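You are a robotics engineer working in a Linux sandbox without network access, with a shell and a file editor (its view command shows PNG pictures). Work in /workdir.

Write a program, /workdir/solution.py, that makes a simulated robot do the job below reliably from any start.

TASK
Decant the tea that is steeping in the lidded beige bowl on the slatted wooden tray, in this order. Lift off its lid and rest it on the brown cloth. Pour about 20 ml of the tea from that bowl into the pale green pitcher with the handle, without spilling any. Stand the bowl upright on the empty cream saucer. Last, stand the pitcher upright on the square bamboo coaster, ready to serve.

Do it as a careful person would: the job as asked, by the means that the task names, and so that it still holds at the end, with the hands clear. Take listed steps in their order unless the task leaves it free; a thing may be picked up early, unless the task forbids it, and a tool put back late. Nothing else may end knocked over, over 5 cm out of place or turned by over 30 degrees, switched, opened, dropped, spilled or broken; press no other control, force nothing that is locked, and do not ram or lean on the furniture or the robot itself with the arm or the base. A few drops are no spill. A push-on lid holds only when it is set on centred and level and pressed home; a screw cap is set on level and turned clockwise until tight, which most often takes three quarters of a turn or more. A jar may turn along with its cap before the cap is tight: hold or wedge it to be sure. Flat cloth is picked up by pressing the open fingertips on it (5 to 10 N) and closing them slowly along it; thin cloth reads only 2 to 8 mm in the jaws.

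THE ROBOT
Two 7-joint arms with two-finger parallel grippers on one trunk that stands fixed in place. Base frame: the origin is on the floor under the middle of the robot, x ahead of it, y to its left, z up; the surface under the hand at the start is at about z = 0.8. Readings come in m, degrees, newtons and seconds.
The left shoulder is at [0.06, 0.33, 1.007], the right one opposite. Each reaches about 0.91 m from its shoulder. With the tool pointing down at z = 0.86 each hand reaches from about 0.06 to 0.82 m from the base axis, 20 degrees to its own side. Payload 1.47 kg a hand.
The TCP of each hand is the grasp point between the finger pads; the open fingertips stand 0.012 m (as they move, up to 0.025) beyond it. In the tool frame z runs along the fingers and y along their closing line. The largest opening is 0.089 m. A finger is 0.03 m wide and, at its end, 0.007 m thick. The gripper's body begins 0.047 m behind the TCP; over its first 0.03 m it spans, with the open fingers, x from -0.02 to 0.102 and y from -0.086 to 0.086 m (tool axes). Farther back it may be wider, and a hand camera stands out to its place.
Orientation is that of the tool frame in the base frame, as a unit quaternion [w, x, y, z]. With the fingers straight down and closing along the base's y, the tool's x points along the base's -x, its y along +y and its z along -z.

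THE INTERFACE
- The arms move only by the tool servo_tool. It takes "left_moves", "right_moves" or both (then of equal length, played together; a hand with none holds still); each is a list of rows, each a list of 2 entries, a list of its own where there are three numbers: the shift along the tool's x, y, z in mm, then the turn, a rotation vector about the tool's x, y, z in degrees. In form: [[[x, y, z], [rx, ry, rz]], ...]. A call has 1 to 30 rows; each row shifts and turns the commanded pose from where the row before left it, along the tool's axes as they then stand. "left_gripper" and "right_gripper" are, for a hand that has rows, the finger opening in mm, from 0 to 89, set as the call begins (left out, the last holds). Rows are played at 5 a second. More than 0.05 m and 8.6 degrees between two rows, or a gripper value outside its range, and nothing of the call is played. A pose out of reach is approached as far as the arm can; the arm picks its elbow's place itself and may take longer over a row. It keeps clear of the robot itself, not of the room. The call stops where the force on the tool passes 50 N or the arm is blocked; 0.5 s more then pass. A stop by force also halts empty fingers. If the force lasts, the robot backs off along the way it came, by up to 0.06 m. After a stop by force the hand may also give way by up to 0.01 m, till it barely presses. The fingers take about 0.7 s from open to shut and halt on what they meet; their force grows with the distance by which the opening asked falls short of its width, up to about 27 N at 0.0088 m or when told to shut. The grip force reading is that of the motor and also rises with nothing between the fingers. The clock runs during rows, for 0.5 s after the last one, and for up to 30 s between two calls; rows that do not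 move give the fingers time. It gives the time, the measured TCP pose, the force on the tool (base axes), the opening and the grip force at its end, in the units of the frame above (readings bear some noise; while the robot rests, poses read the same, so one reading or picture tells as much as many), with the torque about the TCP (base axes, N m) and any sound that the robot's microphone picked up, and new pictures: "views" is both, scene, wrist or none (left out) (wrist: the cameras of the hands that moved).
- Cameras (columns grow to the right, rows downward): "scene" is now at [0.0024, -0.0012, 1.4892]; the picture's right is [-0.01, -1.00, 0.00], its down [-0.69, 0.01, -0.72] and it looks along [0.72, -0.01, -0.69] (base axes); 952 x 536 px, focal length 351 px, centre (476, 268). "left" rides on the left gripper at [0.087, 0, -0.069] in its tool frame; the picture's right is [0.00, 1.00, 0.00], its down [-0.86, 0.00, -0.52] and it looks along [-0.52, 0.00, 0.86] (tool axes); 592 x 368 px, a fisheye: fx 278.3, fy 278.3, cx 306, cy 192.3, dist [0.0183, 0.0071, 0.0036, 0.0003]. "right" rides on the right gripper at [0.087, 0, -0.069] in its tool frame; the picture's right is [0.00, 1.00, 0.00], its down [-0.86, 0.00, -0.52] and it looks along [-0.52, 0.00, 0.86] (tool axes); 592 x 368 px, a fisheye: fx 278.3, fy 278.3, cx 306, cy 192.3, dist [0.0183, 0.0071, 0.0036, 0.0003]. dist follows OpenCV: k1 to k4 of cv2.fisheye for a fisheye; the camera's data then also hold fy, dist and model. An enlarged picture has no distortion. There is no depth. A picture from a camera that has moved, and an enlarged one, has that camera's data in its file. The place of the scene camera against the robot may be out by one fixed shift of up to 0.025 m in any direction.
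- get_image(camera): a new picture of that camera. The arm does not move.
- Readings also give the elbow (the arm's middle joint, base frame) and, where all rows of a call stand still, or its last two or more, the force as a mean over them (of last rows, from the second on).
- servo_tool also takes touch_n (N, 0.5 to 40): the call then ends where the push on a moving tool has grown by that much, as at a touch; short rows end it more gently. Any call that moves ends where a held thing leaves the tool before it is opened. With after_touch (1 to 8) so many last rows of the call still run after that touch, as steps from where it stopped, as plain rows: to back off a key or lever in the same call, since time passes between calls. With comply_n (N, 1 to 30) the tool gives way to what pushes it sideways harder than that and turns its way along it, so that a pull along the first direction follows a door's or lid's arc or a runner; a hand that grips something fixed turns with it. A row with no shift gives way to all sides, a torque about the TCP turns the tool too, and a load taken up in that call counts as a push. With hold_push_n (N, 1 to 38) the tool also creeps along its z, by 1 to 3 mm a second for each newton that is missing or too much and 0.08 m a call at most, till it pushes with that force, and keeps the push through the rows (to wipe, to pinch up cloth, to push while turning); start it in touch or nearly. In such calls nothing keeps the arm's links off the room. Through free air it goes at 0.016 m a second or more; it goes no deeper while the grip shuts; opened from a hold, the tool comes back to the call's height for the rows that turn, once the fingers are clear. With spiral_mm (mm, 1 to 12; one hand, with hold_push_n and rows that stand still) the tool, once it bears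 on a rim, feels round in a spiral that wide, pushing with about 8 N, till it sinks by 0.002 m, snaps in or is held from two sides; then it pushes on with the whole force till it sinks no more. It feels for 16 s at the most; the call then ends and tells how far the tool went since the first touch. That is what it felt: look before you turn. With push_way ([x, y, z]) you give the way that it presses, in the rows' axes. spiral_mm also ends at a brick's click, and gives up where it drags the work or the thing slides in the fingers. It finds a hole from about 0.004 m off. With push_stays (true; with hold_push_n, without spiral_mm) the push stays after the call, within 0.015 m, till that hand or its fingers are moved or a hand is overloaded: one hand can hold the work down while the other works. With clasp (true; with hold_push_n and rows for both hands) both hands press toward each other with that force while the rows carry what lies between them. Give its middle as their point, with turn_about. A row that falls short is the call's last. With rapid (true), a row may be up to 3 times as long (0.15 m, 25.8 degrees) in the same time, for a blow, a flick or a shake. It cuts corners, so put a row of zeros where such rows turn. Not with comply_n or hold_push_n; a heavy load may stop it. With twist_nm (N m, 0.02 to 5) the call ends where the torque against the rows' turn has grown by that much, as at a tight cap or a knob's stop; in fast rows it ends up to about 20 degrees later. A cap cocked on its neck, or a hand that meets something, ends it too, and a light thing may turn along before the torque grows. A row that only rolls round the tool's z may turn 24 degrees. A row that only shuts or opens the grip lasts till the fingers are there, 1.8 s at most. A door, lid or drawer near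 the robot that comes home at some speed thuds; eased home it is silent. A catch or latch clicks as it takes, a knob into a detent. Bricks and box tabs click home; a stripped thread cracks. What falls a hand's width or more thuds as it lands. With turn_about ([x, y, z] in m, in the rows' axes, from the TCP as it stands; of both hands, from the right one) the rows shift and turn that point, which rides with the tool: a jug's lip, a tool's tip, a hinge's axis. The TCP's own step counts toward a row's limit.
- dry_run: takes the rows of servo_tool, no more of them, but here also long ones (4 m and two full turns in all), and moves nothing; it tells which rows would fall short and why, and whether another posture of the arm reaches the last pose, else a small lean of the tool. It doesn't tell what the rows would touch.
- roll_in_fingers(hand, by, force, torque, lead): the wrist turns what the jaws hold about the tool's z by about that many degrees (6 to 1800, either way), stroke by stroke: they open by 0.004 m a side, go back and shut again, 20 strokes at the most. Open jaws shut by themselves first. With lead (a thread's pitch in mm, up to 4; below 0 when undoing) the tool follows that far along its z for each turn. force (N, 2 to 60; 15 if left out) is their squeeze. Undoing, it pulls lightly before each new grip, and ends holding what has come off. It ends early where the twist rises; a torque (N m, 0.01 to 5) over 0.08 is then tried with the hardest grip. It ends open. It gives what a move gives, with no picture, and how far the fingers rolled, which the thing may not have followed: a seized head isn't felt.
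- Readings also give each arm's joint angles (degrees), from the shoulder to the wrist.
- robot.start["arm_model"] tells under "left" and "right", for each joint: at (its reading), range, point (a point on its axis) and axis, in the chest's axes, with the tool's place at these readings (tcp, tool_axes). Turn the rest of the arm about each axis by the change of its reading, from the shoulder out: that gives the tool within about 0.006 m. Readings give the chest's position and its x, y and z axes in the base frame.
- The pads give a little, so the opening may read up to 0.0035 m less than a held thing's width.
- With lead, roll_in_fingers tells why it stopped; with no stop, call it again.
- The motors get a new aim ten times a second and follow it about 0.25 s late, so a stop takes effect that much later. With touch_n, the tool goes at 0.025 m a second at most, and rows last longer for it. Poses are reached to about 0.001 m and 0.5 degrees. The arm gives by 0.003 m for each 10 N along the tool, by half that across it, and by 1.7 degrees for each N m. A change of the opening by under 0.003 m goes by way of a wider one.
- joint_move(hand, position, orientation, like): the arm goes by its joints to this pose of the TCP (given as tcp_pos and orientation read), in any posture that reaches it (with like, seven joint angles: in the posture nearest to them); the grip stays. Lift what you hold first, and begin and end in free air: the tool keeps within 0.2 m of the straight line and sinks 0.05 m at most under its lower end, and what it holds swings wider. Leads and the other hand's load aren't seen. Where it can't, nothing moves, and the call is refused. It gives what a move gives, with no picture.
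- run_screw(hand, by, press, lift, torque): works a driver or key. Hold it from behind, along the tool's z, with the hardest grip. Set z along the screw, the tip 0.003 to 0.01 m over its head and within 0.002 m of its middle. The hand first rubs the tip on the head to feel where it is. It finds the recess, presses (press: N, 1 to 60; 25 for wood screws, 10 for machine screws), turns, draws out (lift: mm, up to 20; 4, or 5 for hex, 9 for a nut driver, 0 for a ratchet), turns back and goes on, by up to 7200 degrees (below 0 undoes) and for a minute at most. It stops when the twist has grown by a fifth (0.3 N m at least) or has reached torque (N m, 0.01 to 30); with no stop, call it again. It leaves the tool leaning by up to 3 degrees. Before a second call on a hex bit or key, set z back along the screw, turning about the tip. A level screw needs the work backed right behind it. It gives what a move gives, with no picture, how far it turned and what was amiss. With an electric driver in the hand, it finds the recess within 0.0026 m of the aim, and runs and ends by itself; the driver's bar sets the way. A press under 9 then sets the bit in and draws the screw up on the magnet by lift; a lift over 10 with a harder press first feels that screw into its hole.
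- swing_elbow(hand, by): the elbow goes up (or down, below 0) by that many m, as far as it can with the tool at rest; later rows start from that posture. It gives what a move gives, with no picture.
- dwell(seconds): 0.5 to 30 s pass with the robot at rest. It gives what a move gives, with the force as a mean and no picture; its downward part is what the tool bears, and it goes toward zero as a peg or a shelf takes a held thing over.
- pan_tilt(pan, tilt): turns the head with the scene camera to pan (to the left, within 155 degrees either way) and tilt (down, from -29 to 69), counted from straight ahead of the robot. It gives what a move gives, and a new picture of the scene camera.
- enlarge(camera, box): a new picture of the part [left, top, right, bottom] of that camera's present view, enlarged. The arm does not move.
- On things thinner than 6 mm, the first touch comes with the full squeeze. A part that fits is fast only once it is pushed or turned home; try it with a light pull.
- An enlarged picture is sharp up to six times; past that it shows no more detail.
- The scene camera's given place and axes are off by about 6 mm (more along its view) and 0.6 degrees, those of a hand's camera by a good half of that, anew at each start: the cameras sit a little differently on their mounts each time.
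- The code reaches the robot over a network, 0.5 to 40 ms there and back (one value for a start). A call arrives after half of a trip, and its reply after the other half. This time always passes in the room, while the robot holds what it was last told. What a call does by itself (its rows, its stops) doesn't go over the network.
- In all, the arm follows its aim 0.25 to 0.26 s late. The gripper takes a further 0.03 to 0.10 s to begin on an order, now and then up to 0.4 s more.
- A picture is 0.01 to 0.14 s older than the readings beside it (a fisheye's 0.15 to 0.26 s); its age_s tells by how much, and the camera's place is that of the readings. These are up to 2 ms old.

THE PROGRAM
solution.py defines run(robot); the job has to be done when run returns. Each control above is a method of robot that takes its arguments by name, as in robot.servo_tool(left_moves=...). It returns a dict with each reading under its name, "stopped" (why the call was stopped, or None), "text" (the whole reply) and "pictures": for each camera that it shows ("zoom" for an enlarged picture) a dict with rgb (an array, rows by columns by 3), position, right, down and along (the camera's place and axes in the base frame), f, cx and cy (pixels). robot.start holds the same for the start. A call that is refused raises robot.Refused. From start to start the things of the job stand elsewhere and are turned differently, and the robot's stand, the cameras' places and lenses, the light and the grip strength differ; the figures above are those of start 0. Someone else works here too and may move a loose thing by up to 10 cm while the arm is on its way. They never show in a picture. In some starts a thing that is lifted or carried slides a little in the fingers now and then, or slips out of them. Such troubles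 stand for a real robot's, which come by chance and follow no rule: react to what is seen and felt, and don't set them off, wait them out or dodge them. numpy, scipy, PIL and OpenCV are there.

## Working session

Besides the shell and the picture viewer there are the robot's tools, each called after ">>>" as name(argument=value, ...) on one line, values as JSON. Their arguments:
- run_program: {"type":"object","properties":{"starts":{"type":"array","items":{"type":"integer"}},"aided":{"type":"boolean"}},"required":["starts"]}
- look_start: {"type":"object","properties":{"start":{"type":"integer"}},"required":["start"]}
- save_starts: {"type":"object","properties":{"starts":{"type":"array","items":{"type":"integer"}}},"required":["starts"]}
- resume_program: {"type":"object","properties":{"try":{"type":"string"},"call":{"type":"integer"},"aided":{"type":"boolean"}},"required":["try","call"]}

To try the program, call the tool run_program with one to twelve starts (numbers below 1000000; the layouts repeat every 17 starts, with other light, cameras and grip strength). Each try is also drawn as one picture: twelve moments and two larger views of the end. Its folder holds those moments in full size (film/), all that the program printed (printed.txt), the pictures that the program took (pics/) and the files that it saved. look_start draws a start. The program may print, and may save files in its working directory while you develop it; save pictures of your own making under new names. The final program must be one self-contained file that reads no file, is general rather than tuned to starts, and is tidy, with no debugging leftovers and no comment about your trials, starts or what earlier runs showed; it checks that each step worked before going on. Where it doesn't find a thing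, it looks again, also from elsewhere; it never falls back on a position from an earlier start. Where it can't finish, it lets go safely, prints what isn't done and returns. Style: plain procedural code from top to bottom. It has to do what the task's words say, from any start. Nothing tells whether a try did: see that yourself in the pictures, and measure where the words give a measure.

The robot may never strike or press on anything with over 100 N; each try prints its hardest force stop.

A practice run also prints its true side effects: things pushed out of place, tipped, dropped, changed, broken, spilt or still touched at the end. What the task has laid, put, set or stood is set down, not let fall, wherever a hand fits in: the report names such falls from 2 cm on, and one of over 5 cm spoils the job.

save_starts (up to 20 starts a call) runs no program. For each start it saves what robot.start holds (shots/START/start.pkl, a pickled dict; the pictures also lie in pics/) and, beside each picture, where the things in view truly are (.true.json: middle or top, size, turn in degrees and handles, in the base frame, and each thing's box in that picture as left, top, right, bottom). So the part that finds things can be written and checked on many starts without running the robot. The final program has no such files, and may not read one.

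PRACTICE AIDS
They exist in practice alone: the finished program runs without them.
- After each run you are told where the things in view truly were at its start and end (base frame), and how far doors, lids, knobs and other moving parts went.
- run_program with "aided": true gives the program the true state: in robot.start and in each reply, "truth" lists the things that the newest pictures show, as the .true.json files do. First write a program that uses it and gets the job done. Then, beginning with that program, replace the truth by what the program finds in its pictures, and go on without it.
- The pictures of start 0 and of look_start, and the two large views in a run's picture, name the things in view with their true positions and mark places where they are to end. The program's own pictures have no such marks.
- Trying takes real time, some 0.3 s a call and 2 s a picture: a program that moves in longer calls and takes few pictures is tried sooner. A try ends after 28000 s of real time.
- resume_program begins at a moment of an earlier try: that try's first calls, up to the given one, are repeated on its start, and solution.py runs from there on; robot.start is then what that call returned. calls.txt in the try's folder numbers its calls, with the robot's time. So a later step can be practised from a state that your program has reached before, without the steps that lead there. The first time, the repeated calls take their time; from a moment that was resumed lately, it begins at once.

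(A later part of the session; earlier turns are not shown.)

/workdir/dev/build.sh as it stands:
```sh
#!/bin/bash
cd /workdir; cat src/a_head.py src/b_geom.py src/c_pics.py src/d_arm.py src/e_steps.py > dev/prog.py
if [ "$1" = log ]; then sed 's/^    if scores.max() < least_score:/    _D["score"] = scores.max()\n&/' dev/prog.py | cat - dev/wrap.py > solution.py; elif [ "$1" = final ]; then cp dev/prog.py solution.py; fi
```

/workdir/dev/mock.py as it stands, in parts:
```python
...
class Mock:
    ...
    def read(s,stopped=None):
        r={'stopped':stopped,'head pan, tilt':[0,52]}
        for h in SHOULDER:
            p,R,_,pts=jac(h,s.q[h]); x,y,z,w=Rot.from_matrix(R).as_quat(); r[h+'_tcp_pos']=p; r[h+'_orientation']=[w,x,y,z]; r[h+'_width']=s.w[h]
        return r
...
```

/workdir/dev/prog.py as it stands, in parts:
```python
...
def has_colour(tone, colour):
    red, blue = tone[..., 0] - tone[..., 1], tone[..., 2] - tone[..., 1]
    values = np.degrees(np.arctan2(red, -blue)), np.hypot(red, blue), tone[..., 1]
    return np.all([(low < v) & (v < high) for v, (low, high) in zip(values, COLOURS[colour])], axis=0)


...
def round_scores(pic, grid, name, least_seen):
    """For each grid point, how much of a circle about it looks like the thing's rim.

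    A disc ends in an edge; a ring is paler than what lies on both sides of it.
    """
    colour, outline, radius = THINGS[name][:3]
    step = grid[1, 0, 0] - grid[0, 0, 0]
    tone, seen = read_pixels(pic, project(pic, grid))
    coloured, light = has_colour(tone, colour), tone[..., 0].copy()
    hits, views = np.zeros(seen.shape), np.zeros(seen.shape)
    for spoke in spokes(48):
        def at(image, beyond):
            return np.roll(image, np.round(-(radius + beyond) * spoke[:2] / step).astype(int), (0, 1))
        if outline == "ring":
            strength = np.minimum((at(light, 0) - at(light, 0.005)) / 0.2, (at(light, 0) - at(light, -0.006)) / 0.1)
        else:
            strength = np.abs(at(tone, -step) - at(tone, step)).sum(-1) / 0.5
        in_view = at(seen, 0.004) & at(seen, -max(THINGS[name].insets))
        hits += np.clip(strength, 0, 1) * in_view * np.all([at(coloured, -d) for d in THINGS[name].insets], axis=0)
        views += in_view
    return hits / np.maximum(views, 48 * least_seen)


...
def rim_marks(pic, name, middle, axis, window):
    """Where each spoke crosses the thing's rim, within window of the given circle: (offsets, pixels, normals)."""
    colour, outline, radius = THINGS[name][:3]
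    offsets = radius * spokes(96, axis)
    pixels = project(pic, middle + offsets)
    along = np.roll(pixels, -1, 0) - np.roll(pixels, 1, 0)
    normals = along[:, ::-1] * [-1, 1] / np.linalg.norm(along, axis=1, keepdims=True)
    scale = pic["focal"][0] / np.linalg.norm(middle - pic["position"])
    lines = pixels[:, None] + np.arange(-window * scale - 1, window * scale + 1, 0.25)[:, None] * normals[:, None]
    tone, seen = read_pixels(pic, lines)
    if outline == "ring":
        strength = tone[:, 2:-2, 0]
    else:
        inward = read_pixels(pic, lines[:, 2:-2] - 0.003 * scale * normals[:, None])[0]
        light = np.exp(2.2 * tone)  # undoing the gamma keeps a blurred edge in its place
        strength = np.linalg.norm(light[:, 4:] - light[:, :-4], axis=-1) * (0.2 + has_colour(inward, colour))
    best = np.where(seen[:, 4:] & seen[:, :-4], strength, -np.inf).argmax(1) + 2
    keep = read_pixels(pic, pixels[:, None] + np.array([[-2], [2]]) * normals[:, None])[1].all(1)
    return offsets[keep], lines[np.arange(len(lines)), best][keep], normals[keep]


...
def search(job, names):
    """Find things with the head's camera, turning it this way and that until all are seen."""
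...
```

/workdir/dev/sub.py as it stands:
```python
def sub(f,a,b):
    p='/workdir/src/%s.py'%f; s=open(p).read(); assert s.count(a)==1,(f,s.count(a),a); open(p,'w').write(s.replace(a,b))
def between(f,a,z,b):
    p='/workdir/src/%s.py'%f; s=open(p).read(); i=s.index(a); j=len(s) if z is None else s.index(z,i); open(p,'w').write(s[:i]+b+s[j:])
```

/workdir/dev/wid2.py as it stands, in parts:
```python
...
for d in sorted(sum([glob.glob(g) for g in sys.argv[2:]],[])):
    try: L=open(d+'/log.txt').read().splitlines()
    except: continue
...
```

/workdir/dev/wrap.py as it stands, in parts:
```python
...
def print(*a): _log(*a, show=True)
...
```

View /workdir/runs/032_start61/film.png

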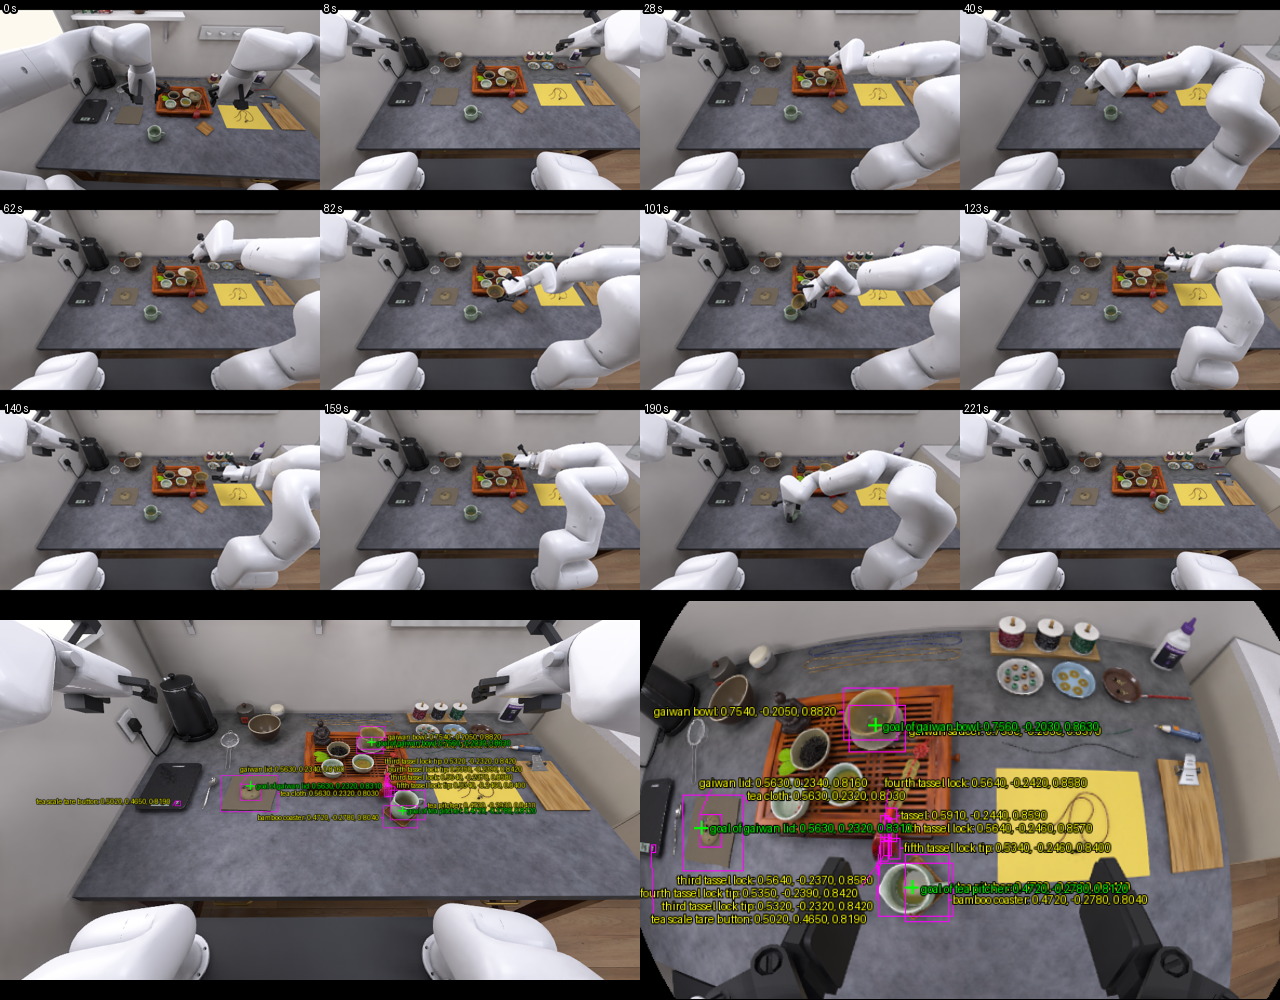

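```bash
cd /workdir && ls runs | tr '\n' ' '; echo; grep -H -E "not in the fingers|SLID" runs/0[12]*/log.txt runs/032*/log.txt | cut -c6-140 | awk -F: '{print $1": "$2 $3}' | sed 's#/log.txt##' | tail -120
```

```text
002_start0 003_start0 004_start0 005_start0 006_start0 007_start0 008_start0 009_start5 010_start18 010_start23 010_start26 010_start33 011_start0 012_start0 013_start0 014_start0 015_start0 017_start34 017_start35 018_start40 019_start34 019_start35 020_start36 020_start37 020_start38 020_start39 020_start41 020_start42 020_start43 020_start44 021_start43 021_start45 021_start46 021_start47 021_start48 021_start49 021_start50 021_start51 021_start52 021_start53 022_start43 022_start46 022_start47 022_start52 022_start54 022_start55 022_start56 022_start57 022_start58 022_start59 023_start58 024_start54 025_start54 026_start54 026_start55 026_start56 026_start60 026_start61 026_start62 026_start63 026_start64 026_start65 026_start66 027_start62 028_start62 029_start62 030_start55 031_start54 032_start54 032_start61 032_start62 032_start63 033_start61 034_start61 
017_start35: 109.3 SLID bowl [48.0, -1.0, 82.0] [5.0, 0.0, 13.0] 32
017_start35: 113.4 SLID bowl [5.0, 0.0, 13.0] [4.0, 1.0, 18.0] 47
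017_start35: 113.4 SLID bowl [4.0, 1.0, 18.0] [5.0, 0.0, 13.0] 47
017_start35: 115.4 SLID bowl [5.0, 0.0, 13.0] [8.0, 0.0, 13.0] 53
017_start35: 115.4 SLID bowl [8.0, 0.0, 13.0] [5.0, 0.0, 13.0] 53
017_start35: 119.3 SLID bowl [5.0, 0.0, 13.0] [6.0, 0.0, 10.0] 56
017_start35: 119.3 SLID bowl [6.0, 0.0, 10.0] [5.0, 0.0, 13.0] 56
017_start35: 122.1 SLID bowl [5.0, 0.0, 13.0] [-1.0, -1.0, 11.0] 32
017_start35: 125.2 SLID bowl [-1.0, -1.0, 11.0] [-26.0, 1.0, -65.0] 1
017_start35: 126.5 SLID bowl [-26.0, 1.0, -65.0] [5.0, 0.0, 12.0] 1
017_start35: 131.1 SLID bowl [5.0, 0.0, 12.0] [-120.0, 196.0, -273.0] 1
017_start35: 133.6 SLID bowl [-120.0, 196.0, -273.0] [9.0, 0.0, 26.0] 30
017_start35: 133.6 SLID bowl [9.0, 0.0, 26.0] [5.0, -1.0, 13.0] 30
017_start35: 136.6 SLID bowl [5.0, -1.0, 13.0] [107.0, 1.0, 87.0] 0
017_start35: 138.9 SLID bowl [107.0, 1.0, 87.0] [-48.0, 0.0, 33.0] 0
017_start35: 138.9 SLID bowl [-48.0, 0.0, 33.0] [4.0, 0.0, 13.0] 0
017_start35: 140.9 SLID bowl [4.0, 0.0, 13.0] [-11.0, 0.0, 20.0] 0
017_start35: 143.8 SLID bowl [-11.0, 0.0, 20.0] [-3.0, 1.0, 17.0] 0
017_start35: 178.3 SLID bowl [80.0, 0.0, -20.0] [5.0, 0.0, 14.0] 0
017_start35: 180.7 SLID bowl [5.0, 0.0, 14.0] [-12.0, -95.0, -30.0] 0
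017_start35: 183.0 SLID bowl [-12.0, -95.0, -30.0] [6.0, 1.0, 28.0] 30
017_start35: 183.0 SLID bowl [6.0, 1.0, 28.0] [5.0, -1.0, 14.0] 30
017_start35: 184.8 SLID bowl [5.0, -1.0, 14.0] [12.0, 15.0, 18.0] 30
017_start35: 184.8 SLID bowl [12.0, 15.0, 18.0] [5.0, 0.0, 14.0] 30
017_start35: 187.3 SLID bowl [5.0, 0.0, 14.0] [-80.0, 61.0, -48.0] 31
017_start35: 187.3 SLID bowl [-80.0, 61.0, -48.0] [5.0, 0.0, 14.0] 31
017_start35: 190.1 SLID bowl [5.0, 0.0, 14.0] [107.0, -1.0, 82.0] 0
017_start35: 192.4 SLID bowl [107.0, -1.0, 82.0] [-47.0, -1.0, 38.0] 1
017_start35: 192.4 SLID bowl [-47.0, -1.0, 38.0] [5.0, 0.0, 14.0] 1
017_start35: 194.4 SLID bowl [5.0, 0.0, 14.0] [-12.0, 0.0, 21.0] 0
017_start35: 197.0 SLID bowl [-12.0, 0.0, 21.0] [-2.0, 2.0, 18.0] 0
017_start35: 230.5 SLID bowl [80.0, 1.0, -21.0] [5.0, -1.0, 14.0] 0
017_start35: 232.7 SLID bowl [5.0, -1.0, 14.0] [-11.0, -97.0, -24.0] 0
017_start35: 235.1 SLID bowl [-11.0, -97.0, -24.0] [9.0, 3.0, 25.0] 30
017_start35: 235.1 SLID bowl [9.0, 3.0, 25.0] [5.0, 0.0, 13.0] 30
017_start35: 236.9 SLID bowl [5.0, 0.0, 13.0] [3.0, 10.0, 12.0] 30
017_start35: 236.9 SLID bowl [3.0, 10.0, 12.0] [5.0, 0.0, 13.0] 30
017_start35: 239.5 SLID bowl [5.0, 0.0, 13.0] [-79.0, 67.0, -46.0] 31
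017_start35: 239.5 SLID bowl [-79.0, 67.0, -46.0] [5.0, 0.0, 13.0] 31
017_start35: 242.5 SLID bowl [5.0, 0.0, 13.0] [110.0, -2.0, 79.0] 1
017_start35: 244.8 SLID bowl [110.0, -2.0, 79.0] [-50.0, 2.0, 38.0] 0
017_start35: 244.8 SLID bowl [-50.0, 2.0, 38.0] [6.0, 0.0, 13.0] 0
017_start35: 246.9 SLID bowl [6.0, 0.0, 13.0] [-9.0, 0.0, 20.0] 0
017_start35: 249.8 SLID bowl [-9.0, 0.0, 20.0] [-3.0, -1.0, 17.0] 0
017_start35: 283.5 SLID bowl [81.0, 0.0, -20.0] [6.0, 1.0, 13.0] 2
017_start35: 285.7 SLID bowl [6.0, 1.0, 13.0] [-15.0, -92.0, -32.0] 0
017_start35: 288.2 SLID bowl [-15.0, -92.0, -32.0] [11.0, 0.0, 28.0] 30
017_start35: 288.2 SLID bowl [11.0, 0.0, 28.0] [6.0, 0.0, 13.0] 30
017_start35: 291.2 SLID bowl [6.0, 0.0, 13.0] [114.0, 10.0, 84.0] 1
017_start35: 293.5 SLID bowl [114.0, 10.0, 84.0] [-46.0, 1.0, 41.0] 1
017_start35: 293.5 SLID bowl [-46.0, 1.0, 41.0] [7.0, 0.0, 14.0] 1
017_start35: 295.6 SLID bowl [7.0, 0.0, 14.0] [1.0, 2.0, 17.0] 0
017_start35: 298.3 SLID bowl [1.0, 2.0, 17.0] [60.0, 0.0, -11.0] 1
017_start35: 299.8 SLID bowl [60.0, 0.0, -11.0] [14.0, 0.0, 10.0] 0
017_start35: 302.3 SLID bowl [14.0, 0.0, 10.0] [-36.0, 89.0, -87.0] 1
017_start35: 304.6 SLID bowl [-36.0, 89.0, -87.0] [-47.0, 0.0, 39.0] 1
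017_start35: 304.6 SLID bowl [-47.0, 0.0, 39.0] [7.0, 0.0, 14.0] 1
017_start35: 306.6 SLID bowl [7.0, 0.0, 14.0] [-8.0, 3.0, 20.0] 0
017_start35: 309.4 SLID bowl [-8.0, 3.0, 20.0] [-1.0, 1.0, 17.0] 0
020_start37: 93.8 SLID bowl [6.0, 0.0, 13.0] [11.0, -1.0, 15.0] 50
020_start37: 111.0 SLID bowl [10.0, 0.0, 15.0] [14.0, 0.0, 16.0] 30
020_start39: 107.6 SLID bowl [4.0, 0.0, 13.0] [7.0, 0.0, 14.0] 2
020_start39: 149.5 SLID pitcher [-13.0, 0.0, 24.0] [-13.0, 0.0, 27.0] 1
020_start41: 82.6 SLID bowl [4.0, 1.0, 15.0] [7.0, 0.0, 15.0] 3
020_start41: 111.7 SLID bowl [8.0, 0.0, 15.0] [11.0, 0.0, 16.0] 2
020_start41: 114.0 SLID bowl [11.0, 0.0, 16.0] [17.0, 0.0, 17.0] 32
020_start43: 110.6 SLID bowl [10.0, -1.0, 13.0] [16.0, 1.0, 14.0] 1
020_start43: 116.0 SLID bowl [16.0, 0.0, 14.0] [19.0, 0.0, 15.0] 2
020_start43: 116.0 stand_bowl the bowl is not in the fingers
020_start44: 89.6 SLID bowl [7.0, 0.0, 14.0] [13.0, -1.0, 16.0] 43
020_start44: 149.4 SLID pitcher [-13.0, 0.0, 24.0] [-12.0, 1.0, 28.0] 1
021_start43: 117.2 SLID bowl [8.0, -1.0, 15.0] [13.0, -1.0, 16.0] 2
021_start43: 164.6 SLID pitcher [15.0, -4.0, 22.0] [16.0, -3.0, 27.0] 0
021_start43: 228.5 SLID pitcher [15.0, -3.0, 23.0] [16.0, -2.0, 27.0] 0
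021_start43: 244.2 SLID pitcher [15.0, -3.0, 27.0] [15.0, -3.0, 32.0] 1
021_start46: 112.3 SLID bowl [5.0, -1.0, 12.0] [8.0, 0.0, 12.0] 4
021_start46: 119.5 SLID bowl [8.0, 0.0, 12.0] [15.0, 0.0, 12.0] 4
021_start49: 117.3 SLID bowl [7.0, 0.0, 11.0] [12.0, 0.0, 12.0] 33
022_start43: 107.4 SLID bowl [3.0, 0.0, 13.0] [9.0, 0.0, 15.0] 34
022_start43: 110.3 SLID bowl [9.0, 0.0, 15.0] [12.0, 0.0, 16.0] 2
022_start46: 156.9 stand_pitcher the pitcher is not in the fingers
022_start54: 86.2 SLID bowl [3.0, -1.0, 14.0] [7.0, 0.0, 15.0] 1
022_start54: 113.9 SLID bowl [8.0, 0.0, 16.0] [20.0, 0.0, 16.0] 3
022_start54: 123.4 SLID bowl [21.0, 0.0, 17.0] [12.0, -1.0, 44.0] 42
022_start54: 123.4 stand_bowl the bowl is not in the fingers
022_start55: 41.1 SLID lid [-21.0, 0.0, 25.0] [-65.0, 57.0, 71.0] 32
022_start55: 41.1 rest_lid the lid is not in the fingers
022_start56: 39.8 rest_lid the lid is not in the fingers
022_start56: 63.5 SLID lid [-20.0, 1.0, 26.0] [-63.0, 69.0, 53.0] 55
022_start56: 63.5 rest_lid the lid is not in the fingers
026_start54: 42.1 SLID lid [-16.0, 0.0, 27.0] [-19.0, 1.0, 25.0] 5
026_start54: 97.5 SLID bowl [5.0, 0.0, 14.0] [8.0, -1.0, 15.0] 50
026_start54: 143.1 SLID bowl [8.0, -1.0, 15.0] [14.0, 0.0, 16.0] 2
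026_start54: 182.2 SLID pitcher [-13.0, 0.0, 22.0] [-13.0, 1.0, 28.0] 0
026_start55: 125.8 SLID bowl [8.0, 0.0, 14.0] [14.0, 0.0, 15.0] 2
026_start55: 163.1 SLID pitcher [-12.0, 0.0, 22.0] [-12.0, 1.0, 27.0] 0
026_start60: 104.5 SLID bowl [8.0, -1.0, 14.0] [10.0, -1.0, 15.0] 49
026_start61: 110.2 SLID bowl [2.0, 0.0, 12.0] [5.0, 0.0, 13.0] 1
026_start61: 158.1 SLID pitcher [-14.0, 0.0, 24.0] [133.0, -147.0, 107.0] 82
026_start61: 158.1 stand_pitcher the pitcher is not in the fingers
026_start62: 43.5 SLID lid [-16.0, 0.0, 26.0] [-19.0, -1.0, 25.0] 6
026_start62: 93.3 SLID bowl [7.0, -1.0, 13.0] [16.0, 0.0, 16.0] 33
026_start62: 100.0 SLID bowl [16.0, 0.0, 17.0] [46.0, 5.0, 51.0] 73
026_start62: 100.0 pour_tea the bowl is not in the fingers
026_start63: 102.9 SLID bowl [8.0, -1.0, 15.0] [38.0, 0.0, 34.0] 93
026_start63: 104.2 SLID bowl [40.0, -1.0, 34.0] [42.0, 0.0, 40.0] 75
026_start63: 104.2 pour_tea the bowl is not in the fingers
032_start61: 112.7 SLID bowl [2.0, 0.0, 11.0] [-27.0, -2.0, 70.0] 41
032_start61: 112.7 SLID bowl [-27.0, -2.0, 70.0] [-38.0, -3.0, 83.0] 48
032_start61: 115.7 SLID bowl [-38.0, -3.0, 83.0] [-102.0, -44.0, -100.0] 8
032_start61: 118.5 stand_bowl the bowl is not in the fingers
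032_start62: 98.3 SLID bowl [8.0, -1.0, 13.0] [12.0, 0.0, 15.0] 51
032_start62: 171.7 SLID bowl [4.0, 0.0, 12.0] [11.0, 0.0, 15.0] 30
032_start62: 174.6 SLID bowl [11.0, 0.0, 15.0] [14.0, 0.0, 16.0] 2
032_start62: 180.5 SLID bowl [14.0, -1.0, 16.0] [-68.0, 52.0, 40.0] 55
032_start62: 182.0 SLID bowl [-68.0, 52.0, 40.0] [-73.0, 28.0, 34.0] 57
032_start62: 183.9 let_go the bowl is not in the fingers
032_start63: 37.9 rest_lid the lid is not in the fingers
032_start63: 66.9 SLID lid [-14.0, 0.0, 26.0] [-17.0, 0.0, 25.0] 8
032_start63: 134.2 SLID bowl [8.0, -1.0, 15.0] [11.0, 0.0, 16.0] 33
```

```bash
cd /workdir && cat dev/exp5.py; for r in 029_start62 030_start55 031_start54; do echo == $r; cut -c1-110 runs/$r/printed.txt | head -50; done
```

```text
def run(robot):
    job = {"robot": robot, "now": robot.start, "place": {}, "tray": np.float32([[0.55, -1], [1, -1], [1, 1], [0.55, 1]]), "grey": {"right": np.float32([4.7, 4.7, 4.7])}, "mount": {c: np.zeros(6) for c in ("scene", "left", "right")}, "load": {"right": None, "left": None}}
    seen = {t["name"]: np.array(t["centre"]) for t in robot.get_image(camera="scene")["truth"]}
    job["now"] = dict(job["now"], truth=robot.get_image(camera="right")["truth"])
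    T = lambda: [t for t in job["now"]["truth"] if t["name"] == "gaiwan bowl"][0]
    others = [seen[n] for n in ("tea pitcher", "bamboo coaster") if n in seen]
    home = max((np.array([x, y, COUNTER]) for x in (0.36, 0.40) for y in np.arange(-0.3, 0.11, 0.05)), key=lambda p: min(min(apart(p, o), apart(p - 0.1 * way(bearing("right", p) + 62), o)) for o in others))
    heading = bearing("right", home) + 62
    def state():
        p, R = pose(job, "right"); t = T()
        return np.r_[R.T @ (t["centre"] - p) * 1000, t["tilt"] - abs(np.degrees(np.arcsin(-R[2, 2])) - 24), opening(job, "right"), job["now"]["right_gripper_force"]]
    fmt = lambda s: "(%.0f %.0f t%.0f w%.1f f%.0f)" % (s[0], s[2], s[3], s[4], s[5])
    def nominal():
        p, R = pose(job, "right"); A = tool_axes(0, 24).T @ thing_axes(0)
        return {"name": "bowl", "foot": R.T @ (T()["centre"] - p) - 0.028 * A[:, 2], "axes": A}
    def down():
        load = nominal()
        move(job, "right", *carrying(load, home + 0.12 * UP, heading)); move(job, "right", *carrying(nominal(), home + 0.02 * UP, heading), speed=0.06)
        move(job, "right", *carrying(nominal(), home - 0.012 * UP, heading), speed=0.007, touch_n=1.5)
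        for w in np.arange(opening(job, "right") + 3.5, 84, 3.5): set_fingers(job, "right", w)
        set_fingers(job, "right", 89)
    down(); t0 = job["now"]["clock"]
    while job["now"]["clock"] - t0 < SECS and T()["tilt"] < 10:
        move(job, "right", *bowl_grip(at_height(T()["centre"], COUNTER), heading), speed=0.02)
        set_fingers(job, "right", 71)
        if opening(job, "right") - SQUEEZE < 70: set_fingers(job, "right", opening(job, "right") - SQUEEZE)
        last = state(); out = ["%.0f" % (job["now"]["clock"] - t0), fmt(last)]; load = nominal(); firm = last[4]
        for k, (dx, tilt, speed, spin) in enumerate([(0, 0, .05, 20), (.12, 0, .06, 20), (0, 0, .06, 20), (0, 32, .1, 15), (.03, 43, .1, 5), (0, 50, .1, 3), (.02, 50, .006, 3), (0, 32, .1, 10), (.1, 0, .1, 15), (0, 0, .05, 15), (.1, 30, .05, 15), (0, 0, .1, 20)]):
            try: move(job, "right", *carrying(load, home + [0, -dx, 0.087 if k < 3 else 0.11], heading, tilt), speed=speed, spin=spin)
            except RuntimeError as e: out.append(str(e)[:60])
            s = state()
            if abs(s[:3] - last[:3]).max() > 2.2 or abs(s[3] - last[3]) > 3.5 or abs(s[4] - last[4]) > 0.5:
                out.append("k%d%s" % (k, fmt(s))); last = s
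            if s[5] < 1 or s[2] > 40: print(*out); return
            if SQUEEZE < 12 and s[4] < firm - 1:
                firm = s[4]; set_fingers(job, "right", firm - SQUEEZE); last = state(); out.append("re" + fmt(last))
        print(*out); down()
    print("end")
== 029_start62
[-0.1 -0.5 11.5  0.  80.2 11. ]
push [-0.2 -0.  11.5  0.  80.2 11.2] [-1.2, -1.5, 3.2]
push [-0.6 -0.5 11.1  0.  80.2 11.3] [-2.8, -2.6, 7.2]
push [-1.4  0.1  8.5  0.  80.2 11.3] [-0.7, -0.8, 7.1]
push [-1.6  0.6  6.9  0.  79.5 11.4] [-0.8, -1.4, 6.6]
push [-1.7 -0.3  4.9  0.  79.5 11.2] [-0.5, -1.8, 7.0]
3 taken [ 0.9  0.4 -3.5  0.  79.7 28. ]
41 taken [-0.  -0.4 -1.1  0.  79.4 27.6] k5 [ 0.2 -0.2  0.9  2.  78.5 28.2]
78 taken [ 0.6 -0.3 -1.4  0.  78.1 28.2]
116 taken [-1.1  0.1  0.2  0.  78.1 27.8] k3 [-1.3 -0.1  3.4  5.  78.1 28.1]
154 taken [ 3.5 -0.   0.9  0.  78.1 28. ]
191 taken [ 0.1  0.  -0.2  0.  77.9 27.5] k0 [ 0.9  1.1 32.8  2.  73.4 27.9]
200 taken [ 0.6 -0.4  1.2  0.  78.6 27.8] k5 [ 0.5 -0.3  3.5  4.  78.2 28. ]
237 taken [-0.1 -0.5 -1.2  0.  78.3 27.5] k5 [-0.1 -0.7  0.8  3.  78.3 28.6]
274 taken [-0.3  0.2  1.4  0.  78.2 28. ] k0 [ 1.1 -0.4 36.7  1.  72.9 27.8]
284 taken [-0.1 -0.2 -0.3  0.  78.1 27.9]
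321 taken [-0.6 -0.3  0.7  0.  78.1 27.8]
358 taken [ 1.   0.1  0.3  0.  77.7 27.8]
396 taken [ 0.9 -0.9 -0.6  0.  78.1 27.8]
433 taken [-1.   0.1  0.6  0.  78.  27.6]
471 taken [ 0.5  0.2 -0.7  0.  78.1 27.5]
end
== 030_start55
3 (4 12 t-0 w74.6 f11) k2(9 15 t3 w71.8 f2) re(8 15 t3 w71.8 f13) k8(13 17 t4 w68.4 f5) re(13 17 t4 w68.4 f13)
67 (5 12 t-0 w74.5 f8)
127 (4 13 t1 w74.4 f13) stopped in row 8 (right hand): the held thing left the tool; k10(10 15 t2 w70.3 f4) re
186 (5 12 t-0 w73.9 f14) k0(3 13 t3 w75.5 f15) k8(8 14 t6 w71.3 f8) re(8 15 t6 w71.3 f16)
245 (4 12 t1 w75.0 f11) k9(8 14 t4 w71.8 f3) re(8 13 t4 w71.8 f13)
305 (4 13 t-0 w74.4 f14)
364 (5 13 t-0 w74.0 f13)
Traceback (most recent call last):
  File "solution.py", line 905, in run
    print(*out); down()
                 ~~~~^^
  File "solution.py", line 886, in down
    move(job, "right", *carrying(load, home + 0.12 * UP, heading)); move(job, "right", *carrying(nominal(), ho
                                                                    ~~~~^^^^^^^^^^^^^^^^^^^^^^^^^^^^^^^^^^^^^^
  File "solution.py", line 385, in move
    return play(job, hand, [(start + k * (place - start),
  File "solution.py", line 372, in play
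    raise RuntimeError(job["now"]["stopped"])
RuntimeError: stopped in row 7 (right hand): the held thing left the tool; the commanded pose is now the measu
== 031_start54
4 (4 12 t-0 w74.2 f14) k0(3 11 t4 w75.4 f16) k4(5 13 t2 w74.2 f12)
63 (3 13 t1 w74.6 f10) k0(2 13 t5 w76.6 f13)
121 (4 13 t-0 w74.6 f10) k1(8 14 t2 w72.2 f5) re(7 14 t2 w72.2 f13) k4(9 15 t2 w70.8 f9) re(10 15 t2 w70.8 f13
182 (4 13 t-0 w74.1 f14) k3(9 14 t1 w70.7 f5) re(10 14 t1 w70.7 f14)
244 (5 13 t-0 w73.8 f13)
304 (5 12 t1 w73.6 f14) k9(12 14 t2 w69.6 f4) re(11 15 t2 w69.6 f13)
365 (4 13 t-0 w74.7 f10)
422 (4 12 t-0 w74.7 f9)
end
```

```bash
cd /workdir && cat > dev/pours.py <<'EOF'
import sys,glob,re
for d in sorted(sum([glob.glob(g) for g in sys.argv[1:]],[])):
    try: L=open(d+'/log.txt').read().splitlines()
    except: continue
    out=[];mx=None;tt=None
    for l in L:
        m=re.search(r'follow True .* tilt ([\d.]+) side ([-\d.]+)',l)
        if m and float(m[1])>40 and (mx is None or float(m[1])>mx[0]): mx=(float(m[1]),float(m[2]))
        m=re.search(r'held bowl \[.*\] (\d+)',l)
        if m and int(m[1])>40: tt=max(tt or 0,int(m[1]))
        m=re.search(r'   tea ([\d.]+)',l)
        if m:
            out.append(('%.1f/%s>'%(mx[0],tt) if mx else '')+m[1]); mx=None; tt=None
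    print(d[5:],' '.join(out))
EOF
python dev/pours.py 'runs/02[0126]*' 'runs/032*'
```

```text
020_start36 35.0 52.0/53>16.0
020_start37 35.25 52.3/52>16.5
020_start38 34.75 51.6/54>12.75
020_start39 35.25 52.2/52>14.25
020_start41 34.5 51.1/53>15.75
020_start42 34.75 51.5/53>15.0
020_start43 34.75 52.7/53>15.75
020_start44 35.0 52.7/52>16.5
021_start43 35.5 52.1/53>15.5
021_start45 34.5 52.8/53>14.75
021_start46 34.75 51.6/53>15.25
021_start47 35.25 52.1/52>17.0 53.4/53>13.0
021_start48 35.25 52.2/52>17.0 53.1/53>15.25
021_start49 33.75 52.8/52>16.5 54.3/54>13.75
021_start50 34.25 52.3/52>13.75
021_start51 35.0 52.7/53>16.0
021_start52 
021_start53 35.0 52.6/54>12.75
022_start43 35.25 52.3/53>14.25
022_start46 35.0 52.1/52>14.5
022_start47 34.75 52.7/52>16.5 53.8/54>15.0
022_start52 34.0 53.1/53>14.75
022_start54 35.25 52.2/51>15.5
022_start55 
022_start56 
022_start57 35.0 51.8/52>16.25
022_start58 35.0 52.2/52>16.5
022_start59 34.75 52.5/52>14.5
026_start54 34.75 51.8/52>17.25 53.4/53>13.0
026_start55 35.0 52.1/53>14.5
026_start56 35.75 51.7/52>16.75
026_start60 34.5 49.3/50>20.5 53.3/53>14.25
026_start61 34.0 52.9/53>15.25
026_start62 35.0
026_start63 35.5
026_start64 34.75 52.9/53>14.0
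026_start65 34.5 52.4/52>14.5
026_start66 35.0 52.1/52>14.25
032_start54 35.0 51.9/52>14.5
032_start61 34.5 52.2/52>13.5
032_start62 35.25 51.2/51>18.5 18.0 51.8/52>17.25
032_start63 35.5 49.8/50>19.25 52.3/52>17.25 53.2/53>14.5
```

```bash
cd /workdir && cat dev/pv.py; python dev/pv.py 2 592 runs/032_start54/1[3-4]_*.pkl runs/032_start54/2[1-9]_*.pkl; grep -E "picture|find" runs/032_start54/log.txt | cut -c1-120 | tail -32
```

```text
# montage of logged pictures: pv.py cols width files...
import sys,pickle,cv2,numpy as np
cols,w=int(sys.argv[1]),int(sys.argv[2]); ims=[]
for f in sys.argv[3:]:
    z=pickle.load(open(f,'rb')); im=cv2.imdecode(z['rgb'],1)[...,::-1].copy()
    im=cv2.resize(im,(w,int(im.shape[0]*w/im.shape[1])),interpolation=cv2.INTER_AREA)
    cv2.putText(im,f.split('_start')[-1][:-4],(4,14),0,0.45,(0,255,255),1); ims.append(im)
h=max(i.shape[0] for i in ims); ims=[np.pad(i,((0,h-i.shape[0]),(0,0),(0,0))) for i in ims]
while len(ims)%cols: ims.append(ims[0]*0)
cv2.imwrite('/workdir/dev/m.png',np.vstack([np.hstack(ims[i:i+cols]) for i in range(0,len(ims),cols)]))
62.7    picture 12 pour_tea/lift_bowl/go_over/sight/picture right
62.7    find bowl [673.4, -176.4, 905.5] score 0.96 err [-0.6, 0.6]
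62.7    find cup [633.7, -110.7, 882.0] score 0.73 err None
62.7    find cup None score 0.32 err None
62.7    find saucer [755.2, -152.2, 861.0] score 0.80 err [-0.8, 0.8]
68.9    picture 13 pour_tea/lift_bowl/sight/picture right
68.9    find bowl [674.1, -176.5, 905.5] score 0.92 err [0.1, 0.5]
78.8    picture 14 pour_tea/lift_bowl/picture right
83.8    picture 15 pour_tea/measure_tea/measure_tea/picture right
86.5    picture 16 pour_tea/sight/picture right
86.5    find pitcher [403.3, 46.1, 873.0] score 0.94 err [-0.9, 2.6]
88.8    picture 17 pour_tea/sight/picture right
88.8    find pitcher [403.6, 46.6, 873.0] score 0.86 err [-0.7, 3.1]
92.1    picture 18 pour_tea/tip_bowl/picture right
94.1    picture 19 pour_tea/tip_bowl/picture right
97.9    picture 20 pour_tea/tip_bowl/picture right
105.1    picture 21 pour_tea/measure_tea/measure_tea/picture right
111.7    picture 22 stand_bowl/sight/picture right
111.7    find saucer [755.7, -151.8, 861.0] score 0.85 err [-0.3, 1.2]
116.9    picture 23 stand_bowl/set_down/picture right
129.9    picture 24 stand_bowl/sight/picture right
129.9    find bowl [754.6, -151.1, 909.5] score 0.99 err [-0.4, -0.1]
129.9    find saucer None score 0.08 err None
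136.3    picture 25 stand_pitcher/go_over/sight/picture right
136.3    find pitcher [403.1, 45.4, 873.0] score 0.93 err [-1.1, 1.9]
141.3    picture 26 stand_pitcher/sight/picture right
141.3    find pitcher [402.8, 44.0, 873.0] score 0.80 err [-1.4, 0.5]
158.5    picture 27 stand_pitcher/sight/picture right
158.5    find coaster [469.4, -309.6, 807.0] score 0.93 err [0.4, 1.4]
172.8    picture 28 stand_pitcher/sight/picture right
172.8    find pitcher [470.3, -309.5, 877.0] score 0.55 err [-0.8, 1.1]
172.8    find coaster None score 0.38 err None
```

View /workdir/dev/m.png

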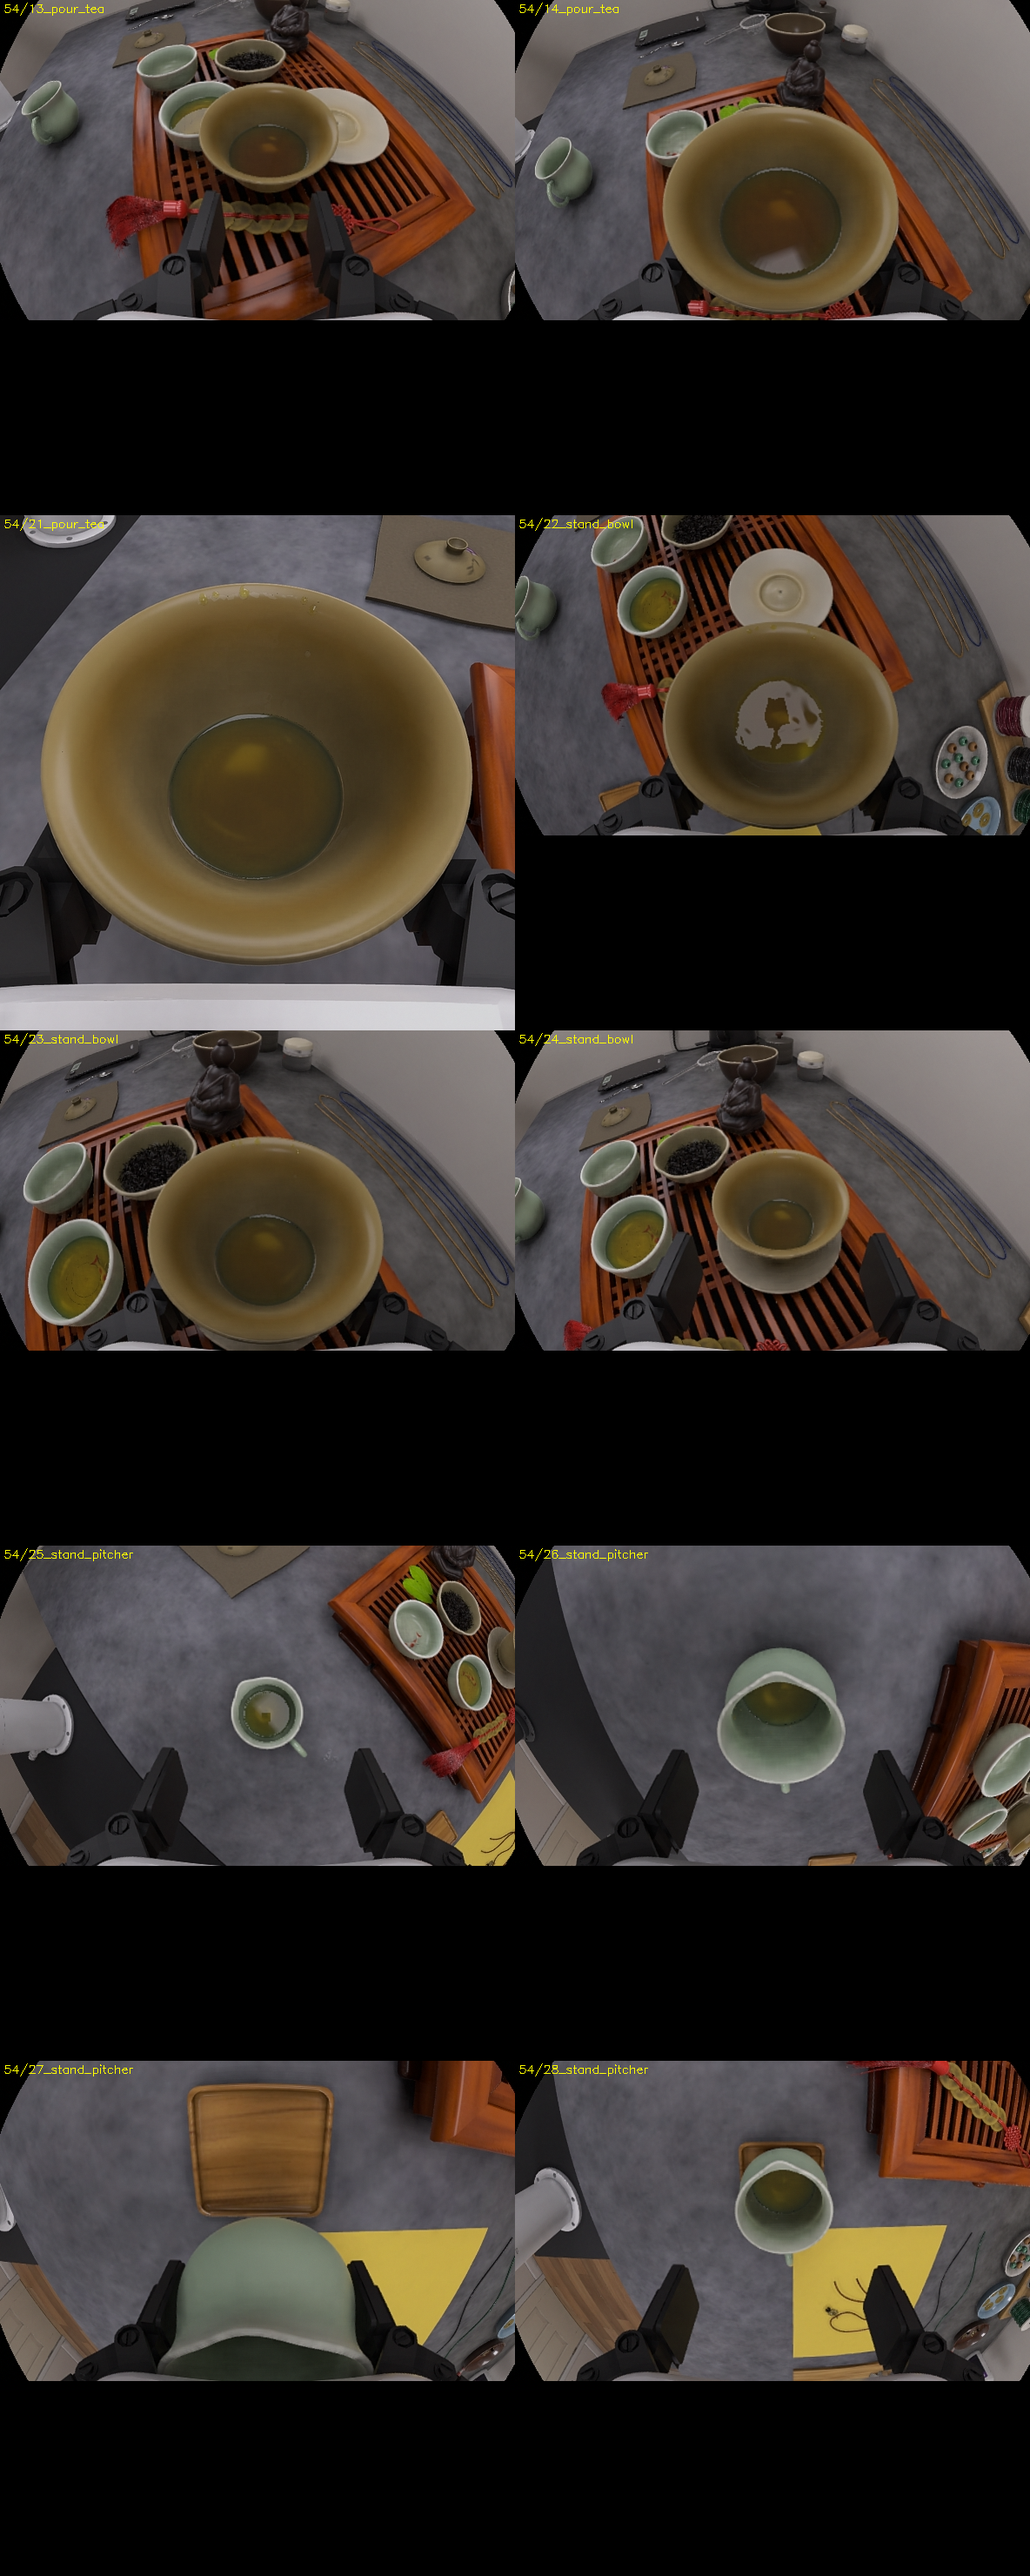

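```bash
cd /workdir && cat dev/reg.py; cat dev/stat.py
```

```text
# re-run logged finds with lightness offsets: reg.py 'glob' [names]
exec(open('/workdir/dev/pt.py').read())
import re,multiprocessing as mp,collections
cv2.setNumThreads(1)
def jobs():
    for run in sorted(glob.glob('/workdir/runs/'+sys.argv[1])):
        L=open(run+'/log.txt').read().split('\n'); f=None
        for l in L:
            if '= let_go' in l and run[-2:] in('46','52'): break
            m=re.search(r'picture (\d+) (\S+) (\w+)',l)
            if m: f=glob.glob('%s/%02d_*.pkl'%(run,int(m.group(1))))[0]; wh=m.group(2)
            m=re.search(r'find (\w+) ',l)
            if m and m.group(1)!='cup' and (len(sys.argv)<3 or m.group(1) in sys.argv[2:]): yield f,m.group(1),wh
def work(a):
    f,n,wh=a; pic,z=lp(f); job=z['job']; cam=z['cam']
    if TN[n] not in z['truth']: return None
    if cam!='scene' and job['load'][cam]:
        ld=job['load'][cam]; p,R=tpose(z); r,h=THINGS[ld['name']][2:4]; ft=p+R@ld['foot']; up=R@ld['axes'][:,2]
        hide(pic,np.vstack([ft+k*h*up+(r+.005)*spokes(24,up) for k in (.3,1)]))
    if cam=='scene' and cam not in job['grey']: pic['tone']-=counter_grey(pic)
    if 'expose' in globals(): expose(pic)
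    tray=job['tray'] if job['tray'] is not None else tray_outline(pic)
    t=true(z['truth'],n); t[2]=job['place'][n][2] if n in job['place'] else zof(n); out=[]
    for dl in (-.45,0,.45):
        q=dict(pic,tone=pic['tone']+np.float32(dl))
        p=find(q,n,np.array([.5,0,t[2]]),.7,tray) if cam=='scene' else find(q,n,t+[.004,.003,0],.13,tray)
        e=apart(DBG['best'] if p is None else p,t)
        out.append((DBG['s'],second(.05),e*1000))
    return f,n,wh,cam,out
if __name__=='__main__':
    R=[r for r in mp.Pool(4).map(work,list(jobs())) if r]; G=collections.defaultdict(list)
    for f,n,wh,cam,out in R: G[n,wh.split('/')[0],cam].append((f,out))
    for k,v in sorted(G.items()):
        a=np.array([o for _,o in v])
        print('%-32s'%' '.join(k),'%3d'%len(v),' | '.join('min %.2f med %.2f 2nd %.2f err %4.1f'%(a[:,i,0].min(),np.median(a[:,i,0]),a[:,i,1].max(),a[:,i,2].max()) for i in range(3)),v[a[:,1,0].argmin()][0].split('runs/')[1][:15])
# summary over logs: scores, errors, joint extremes
import sys,re,glob,ast,collections,numpy as np
S=collections.defaultdict(list); J=[]
for d in sys.argv[1:]:
  for f in glob.glob('/workdir/runs/'+d+'*/log.txt'):
    cam=''; tag=f.split('_start')[1][:-8]
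    for l in open(f):
        if ' picture ' in l: w=l.split(); cam=w[3].split('/')[0]+':'+w[-1][0]
        m=re.search(r'find (\w+) (None|\[.*?\]) score ([\d.]+) err (.*)',l)
        if m:
            e=ast.literal_eval(m[4]); S[m[1]+' '+cam].append((m[2]!='None',float(m[3]),np.hypot(*e) if e else 0,tag))
        m=re.search(r'^\S+ (\S+) [lr] \[.*?\] (\[.*?\])',l)
        if m: J.append((ast.literal_eval(m[2]),m[1],tag))
for k,v in sorted(S.items()):
    ok=[x for x in v if x[0]]; no=[x for x in v if not x[0]]
    print('%-26s n %3d'%(k,len(ok)),('min %.2f (%s) maxerr %.1f (%s)'%(*min((x[1],x[3]) for x in ok),*max((x[2],x[3]) for x in ok))) if ok else '','| missed',len(no),sorted([(x[1],x[3]) for x in no])[-3:])
A=np.array([j[0] for j in J]); print('joints',A.min(0),A.max(0),'J4',J[A[:,3].argmax()][1:],'J6',J[A[:,5].argmin()][1:])
```

```bash
cd /workdir && cat dev/pt.py; dev/build.sh none; time python dev/reg.py '0[23][1262]_*' pitcher
```

```text
import sys,glob,json,pickle,time
import numpy as np
SRC=''.join(open('/workdir/src/%s.py'%n).read() for n in ['a_head','b_geom','c_pics'])
exec(SRC.replace("    if scores.max() < least_score:","    DBG.update(s=scores.max(),scores=scores,grid=grid,best=best)\n    if scores.max() < least_score:")); DBG={}
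np.set_printoptions(precision=1,suppress=True,linewidth=200)
TN={'bowl':'gaiwan bowl','saucer':'gaiwan saucer','pitcher':'tea pitcher','coaster':'bamboo coaster','cloth':'tea cloth','lid':'gaiwan lid'}
BASE={'bowl':TRAY,'saucer':TRAY,'cup':TRAY}
def zof(n): return BASE.get(n,COUNTER)+THINGS[n].height
def true(T,n):
    t=T[TN[n]]; c=np.array(t['centre'])
    if n=='pitcher': c=c-0.0135*way(t['yaw'])
    return c
def load(p): return pickle.load(open(p,'rb'))
def second(r=0.03):
    s=DBG['scores']*(np.linalg.norm((DBG['grid']-DBG['best'])[...,:2],axis=-1)>r); DBG['p2']=DBG['grid'][np.unravel_index(s.argmax(),s.shape)]; return s.max()
def tpose(raw,h=None):
    h=h or raw['cam']; rd=raw.get('read',raw); q=rd[h+'_orientation']; return np.array(rd[h+'_tcp_pos']),Rotation.from_quat([q[1],q[2],q[3],q[0]]).as_matrix()

def lp(f):
    "logged picture -> pic, raw"
    z=load(f); z['rgb']=cv2.imdecode(z['rgb'],1); job=z['job']; cam=z['cam']
    p,R=(None,np.eye(3)) if cam=='scene' else tpose(z)
    pic=remount(prepare(z,R),job['mount'][cam]); pic['tone']-=job['grey'].get(cam,0)
    if cam!='scene':
        w=z['read'][cam+'_width']/2
        for s in (-1,1): hide(pic,p+np.array([[x,s*(w+y),z_] for x in(-.017,.017) for y,z_ in ((0,.022),(.012,.022),(0,-.047),(.04,-.047))])@R.T)
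    return pic,zTraceback (most recent call last):
  File "/workdir/dev/reg.py", line 31, in <module>
    R=[r for r in mp.Pool(4).map(work,list(jobs())) if r]; G=collections.defaultdict(list)
                                      ~~~~^^^^^^^^
  File "/workdir/dev/reg.py", line 7, in jobs
    L=open(run+'/log.txt').read().split('\n'); f=None
      ~~~~^^^^^^^^^^^^^^^^
FileNotFoundError: [Errno 2] No such file or directory: '/workdir/runs/031_start54/log.txt'

real	0m0.990s
user	0m0.915s
sys	0m0.195s
```

```bash
cd /workdir && sed -i "s#for run in sorted(glob.glob('/workdir/runs/'+sys.argv\[1\])):#for run in sorted(os.path.dirname(p) for p in glob.glob('/workdir/runs/'+sys.argv[1]+'/log.txt')):#; s/^import re,multi/import os,re,multi/; s/    if 'expose' in globals(): expose(pic)/    pic['tone']-=exposure(pic)/; s/for dl in (-.45,0,.45)/for dl in (-.2,0,.2)/" dev/reg.py && time python dev/reg.py '0[23]*' pitcher
python - <<'EOF'
exec(open('/workdir/dev/sub.py').read())
sub('c_pics','has_colour(tone, colour), tone[..., 0].copy()','has_colour(tone, colour), tone[..., 2].copy()')
sub('c_pics','strength = tone[:, 2:-2, 0]','strength = tone[:, 2:-2, 2]')
EOF
python dev/reg.py '0[23]*' pitcher
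```

```text
pitcher look_round scene          42 min 0.70 med 0.80 2nd 0.29 err 30.5 | min 0.70 med 0.80 2nd 0.29 err 30.5 | min 0.70 med 0.80 2nd 0.29 err 30.5 022_start54/03_
pitcher pour_tea right           104 min 0.58 med 0.93 2nd 0.50 err  7.8 | min 0.58 med 0.93 2nd 0.50 err  7.8 | min 0.58 med 0.93 2nd 0.50 err  7.8 026_start62/17_
pitcher pour_tea scene             1 min 0.56 med 0.56 2nd 0.22 err  9.7 | min 0.56 med 0.56 2nd 0.22 err  9.7 | min 0.56 med 0.56 2nd 0.22 err  9.7 026_start62/18_
pitcher stand_pitcher right      104 min 0.07 med 0.78 2nd 0.22 err 38.0 | min 0.07 med 0.78 2nd 0.22 err 38.0 | min 0.07 med 0.78 2nd 0.22 err 38.0 026_start61/32_
pitcher stand_pitcher scene       12 min 0.14 med 0.19 2nd 0.16 err 700.8 | min 0.16 med 0.20 2nd 0.16 err 39.8 | min 0.18 med 0.20 2nd 0.16 err 39.8 026_start61/35_
pitcher look_round scene          42 min 0.71 med 0.79 2nd 0.29 err 30.7 | min 0.71 med 0.79 2nd 0.29 err 30.7 | min 0.71 med 0.79 2nd 0.29 err 30.7 026_start66/03_
pitcher pour_tea right           104 min 0.59 med 0.93 2nd 0.52 err  7.9 | min 0.59 med 0.93 2nd 0.52 err  7.9 | min 0.59 med 0.93 2nd 0.52 err  7.9 026_start62/17_
pitcher pour_tea scene             1 min 0.57 med 0.57 2nd 0.22 err  9.9 | min 0.57 med 0.57 2nd 0.22 err  9.9 | min 0.57 med 0.57 2nd 0.22 err  9.9 026_start62/18_
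pitcher stand_pitcher right      104 min 0.06 med 0.78 2nd 0.23 err 26.4 | min 0.06 med 0.78 2nd 0.23 err 26.4 | min 0.06 med 0.78 2nd 0.23 err 26.4 026_start61/37_
pitcher stand_pitcher scene       12 min 0.13 med 0.19 2nd 0.16 err 873.3 | min 0.15 med 0.19 2nd 0.16 err 862.1 | min 0.17 med 0.20 2nd 0.17 err 39.8 026_start61/35_
real	0m40.601s
user	1m18.447s
sys	0m1.316s
```

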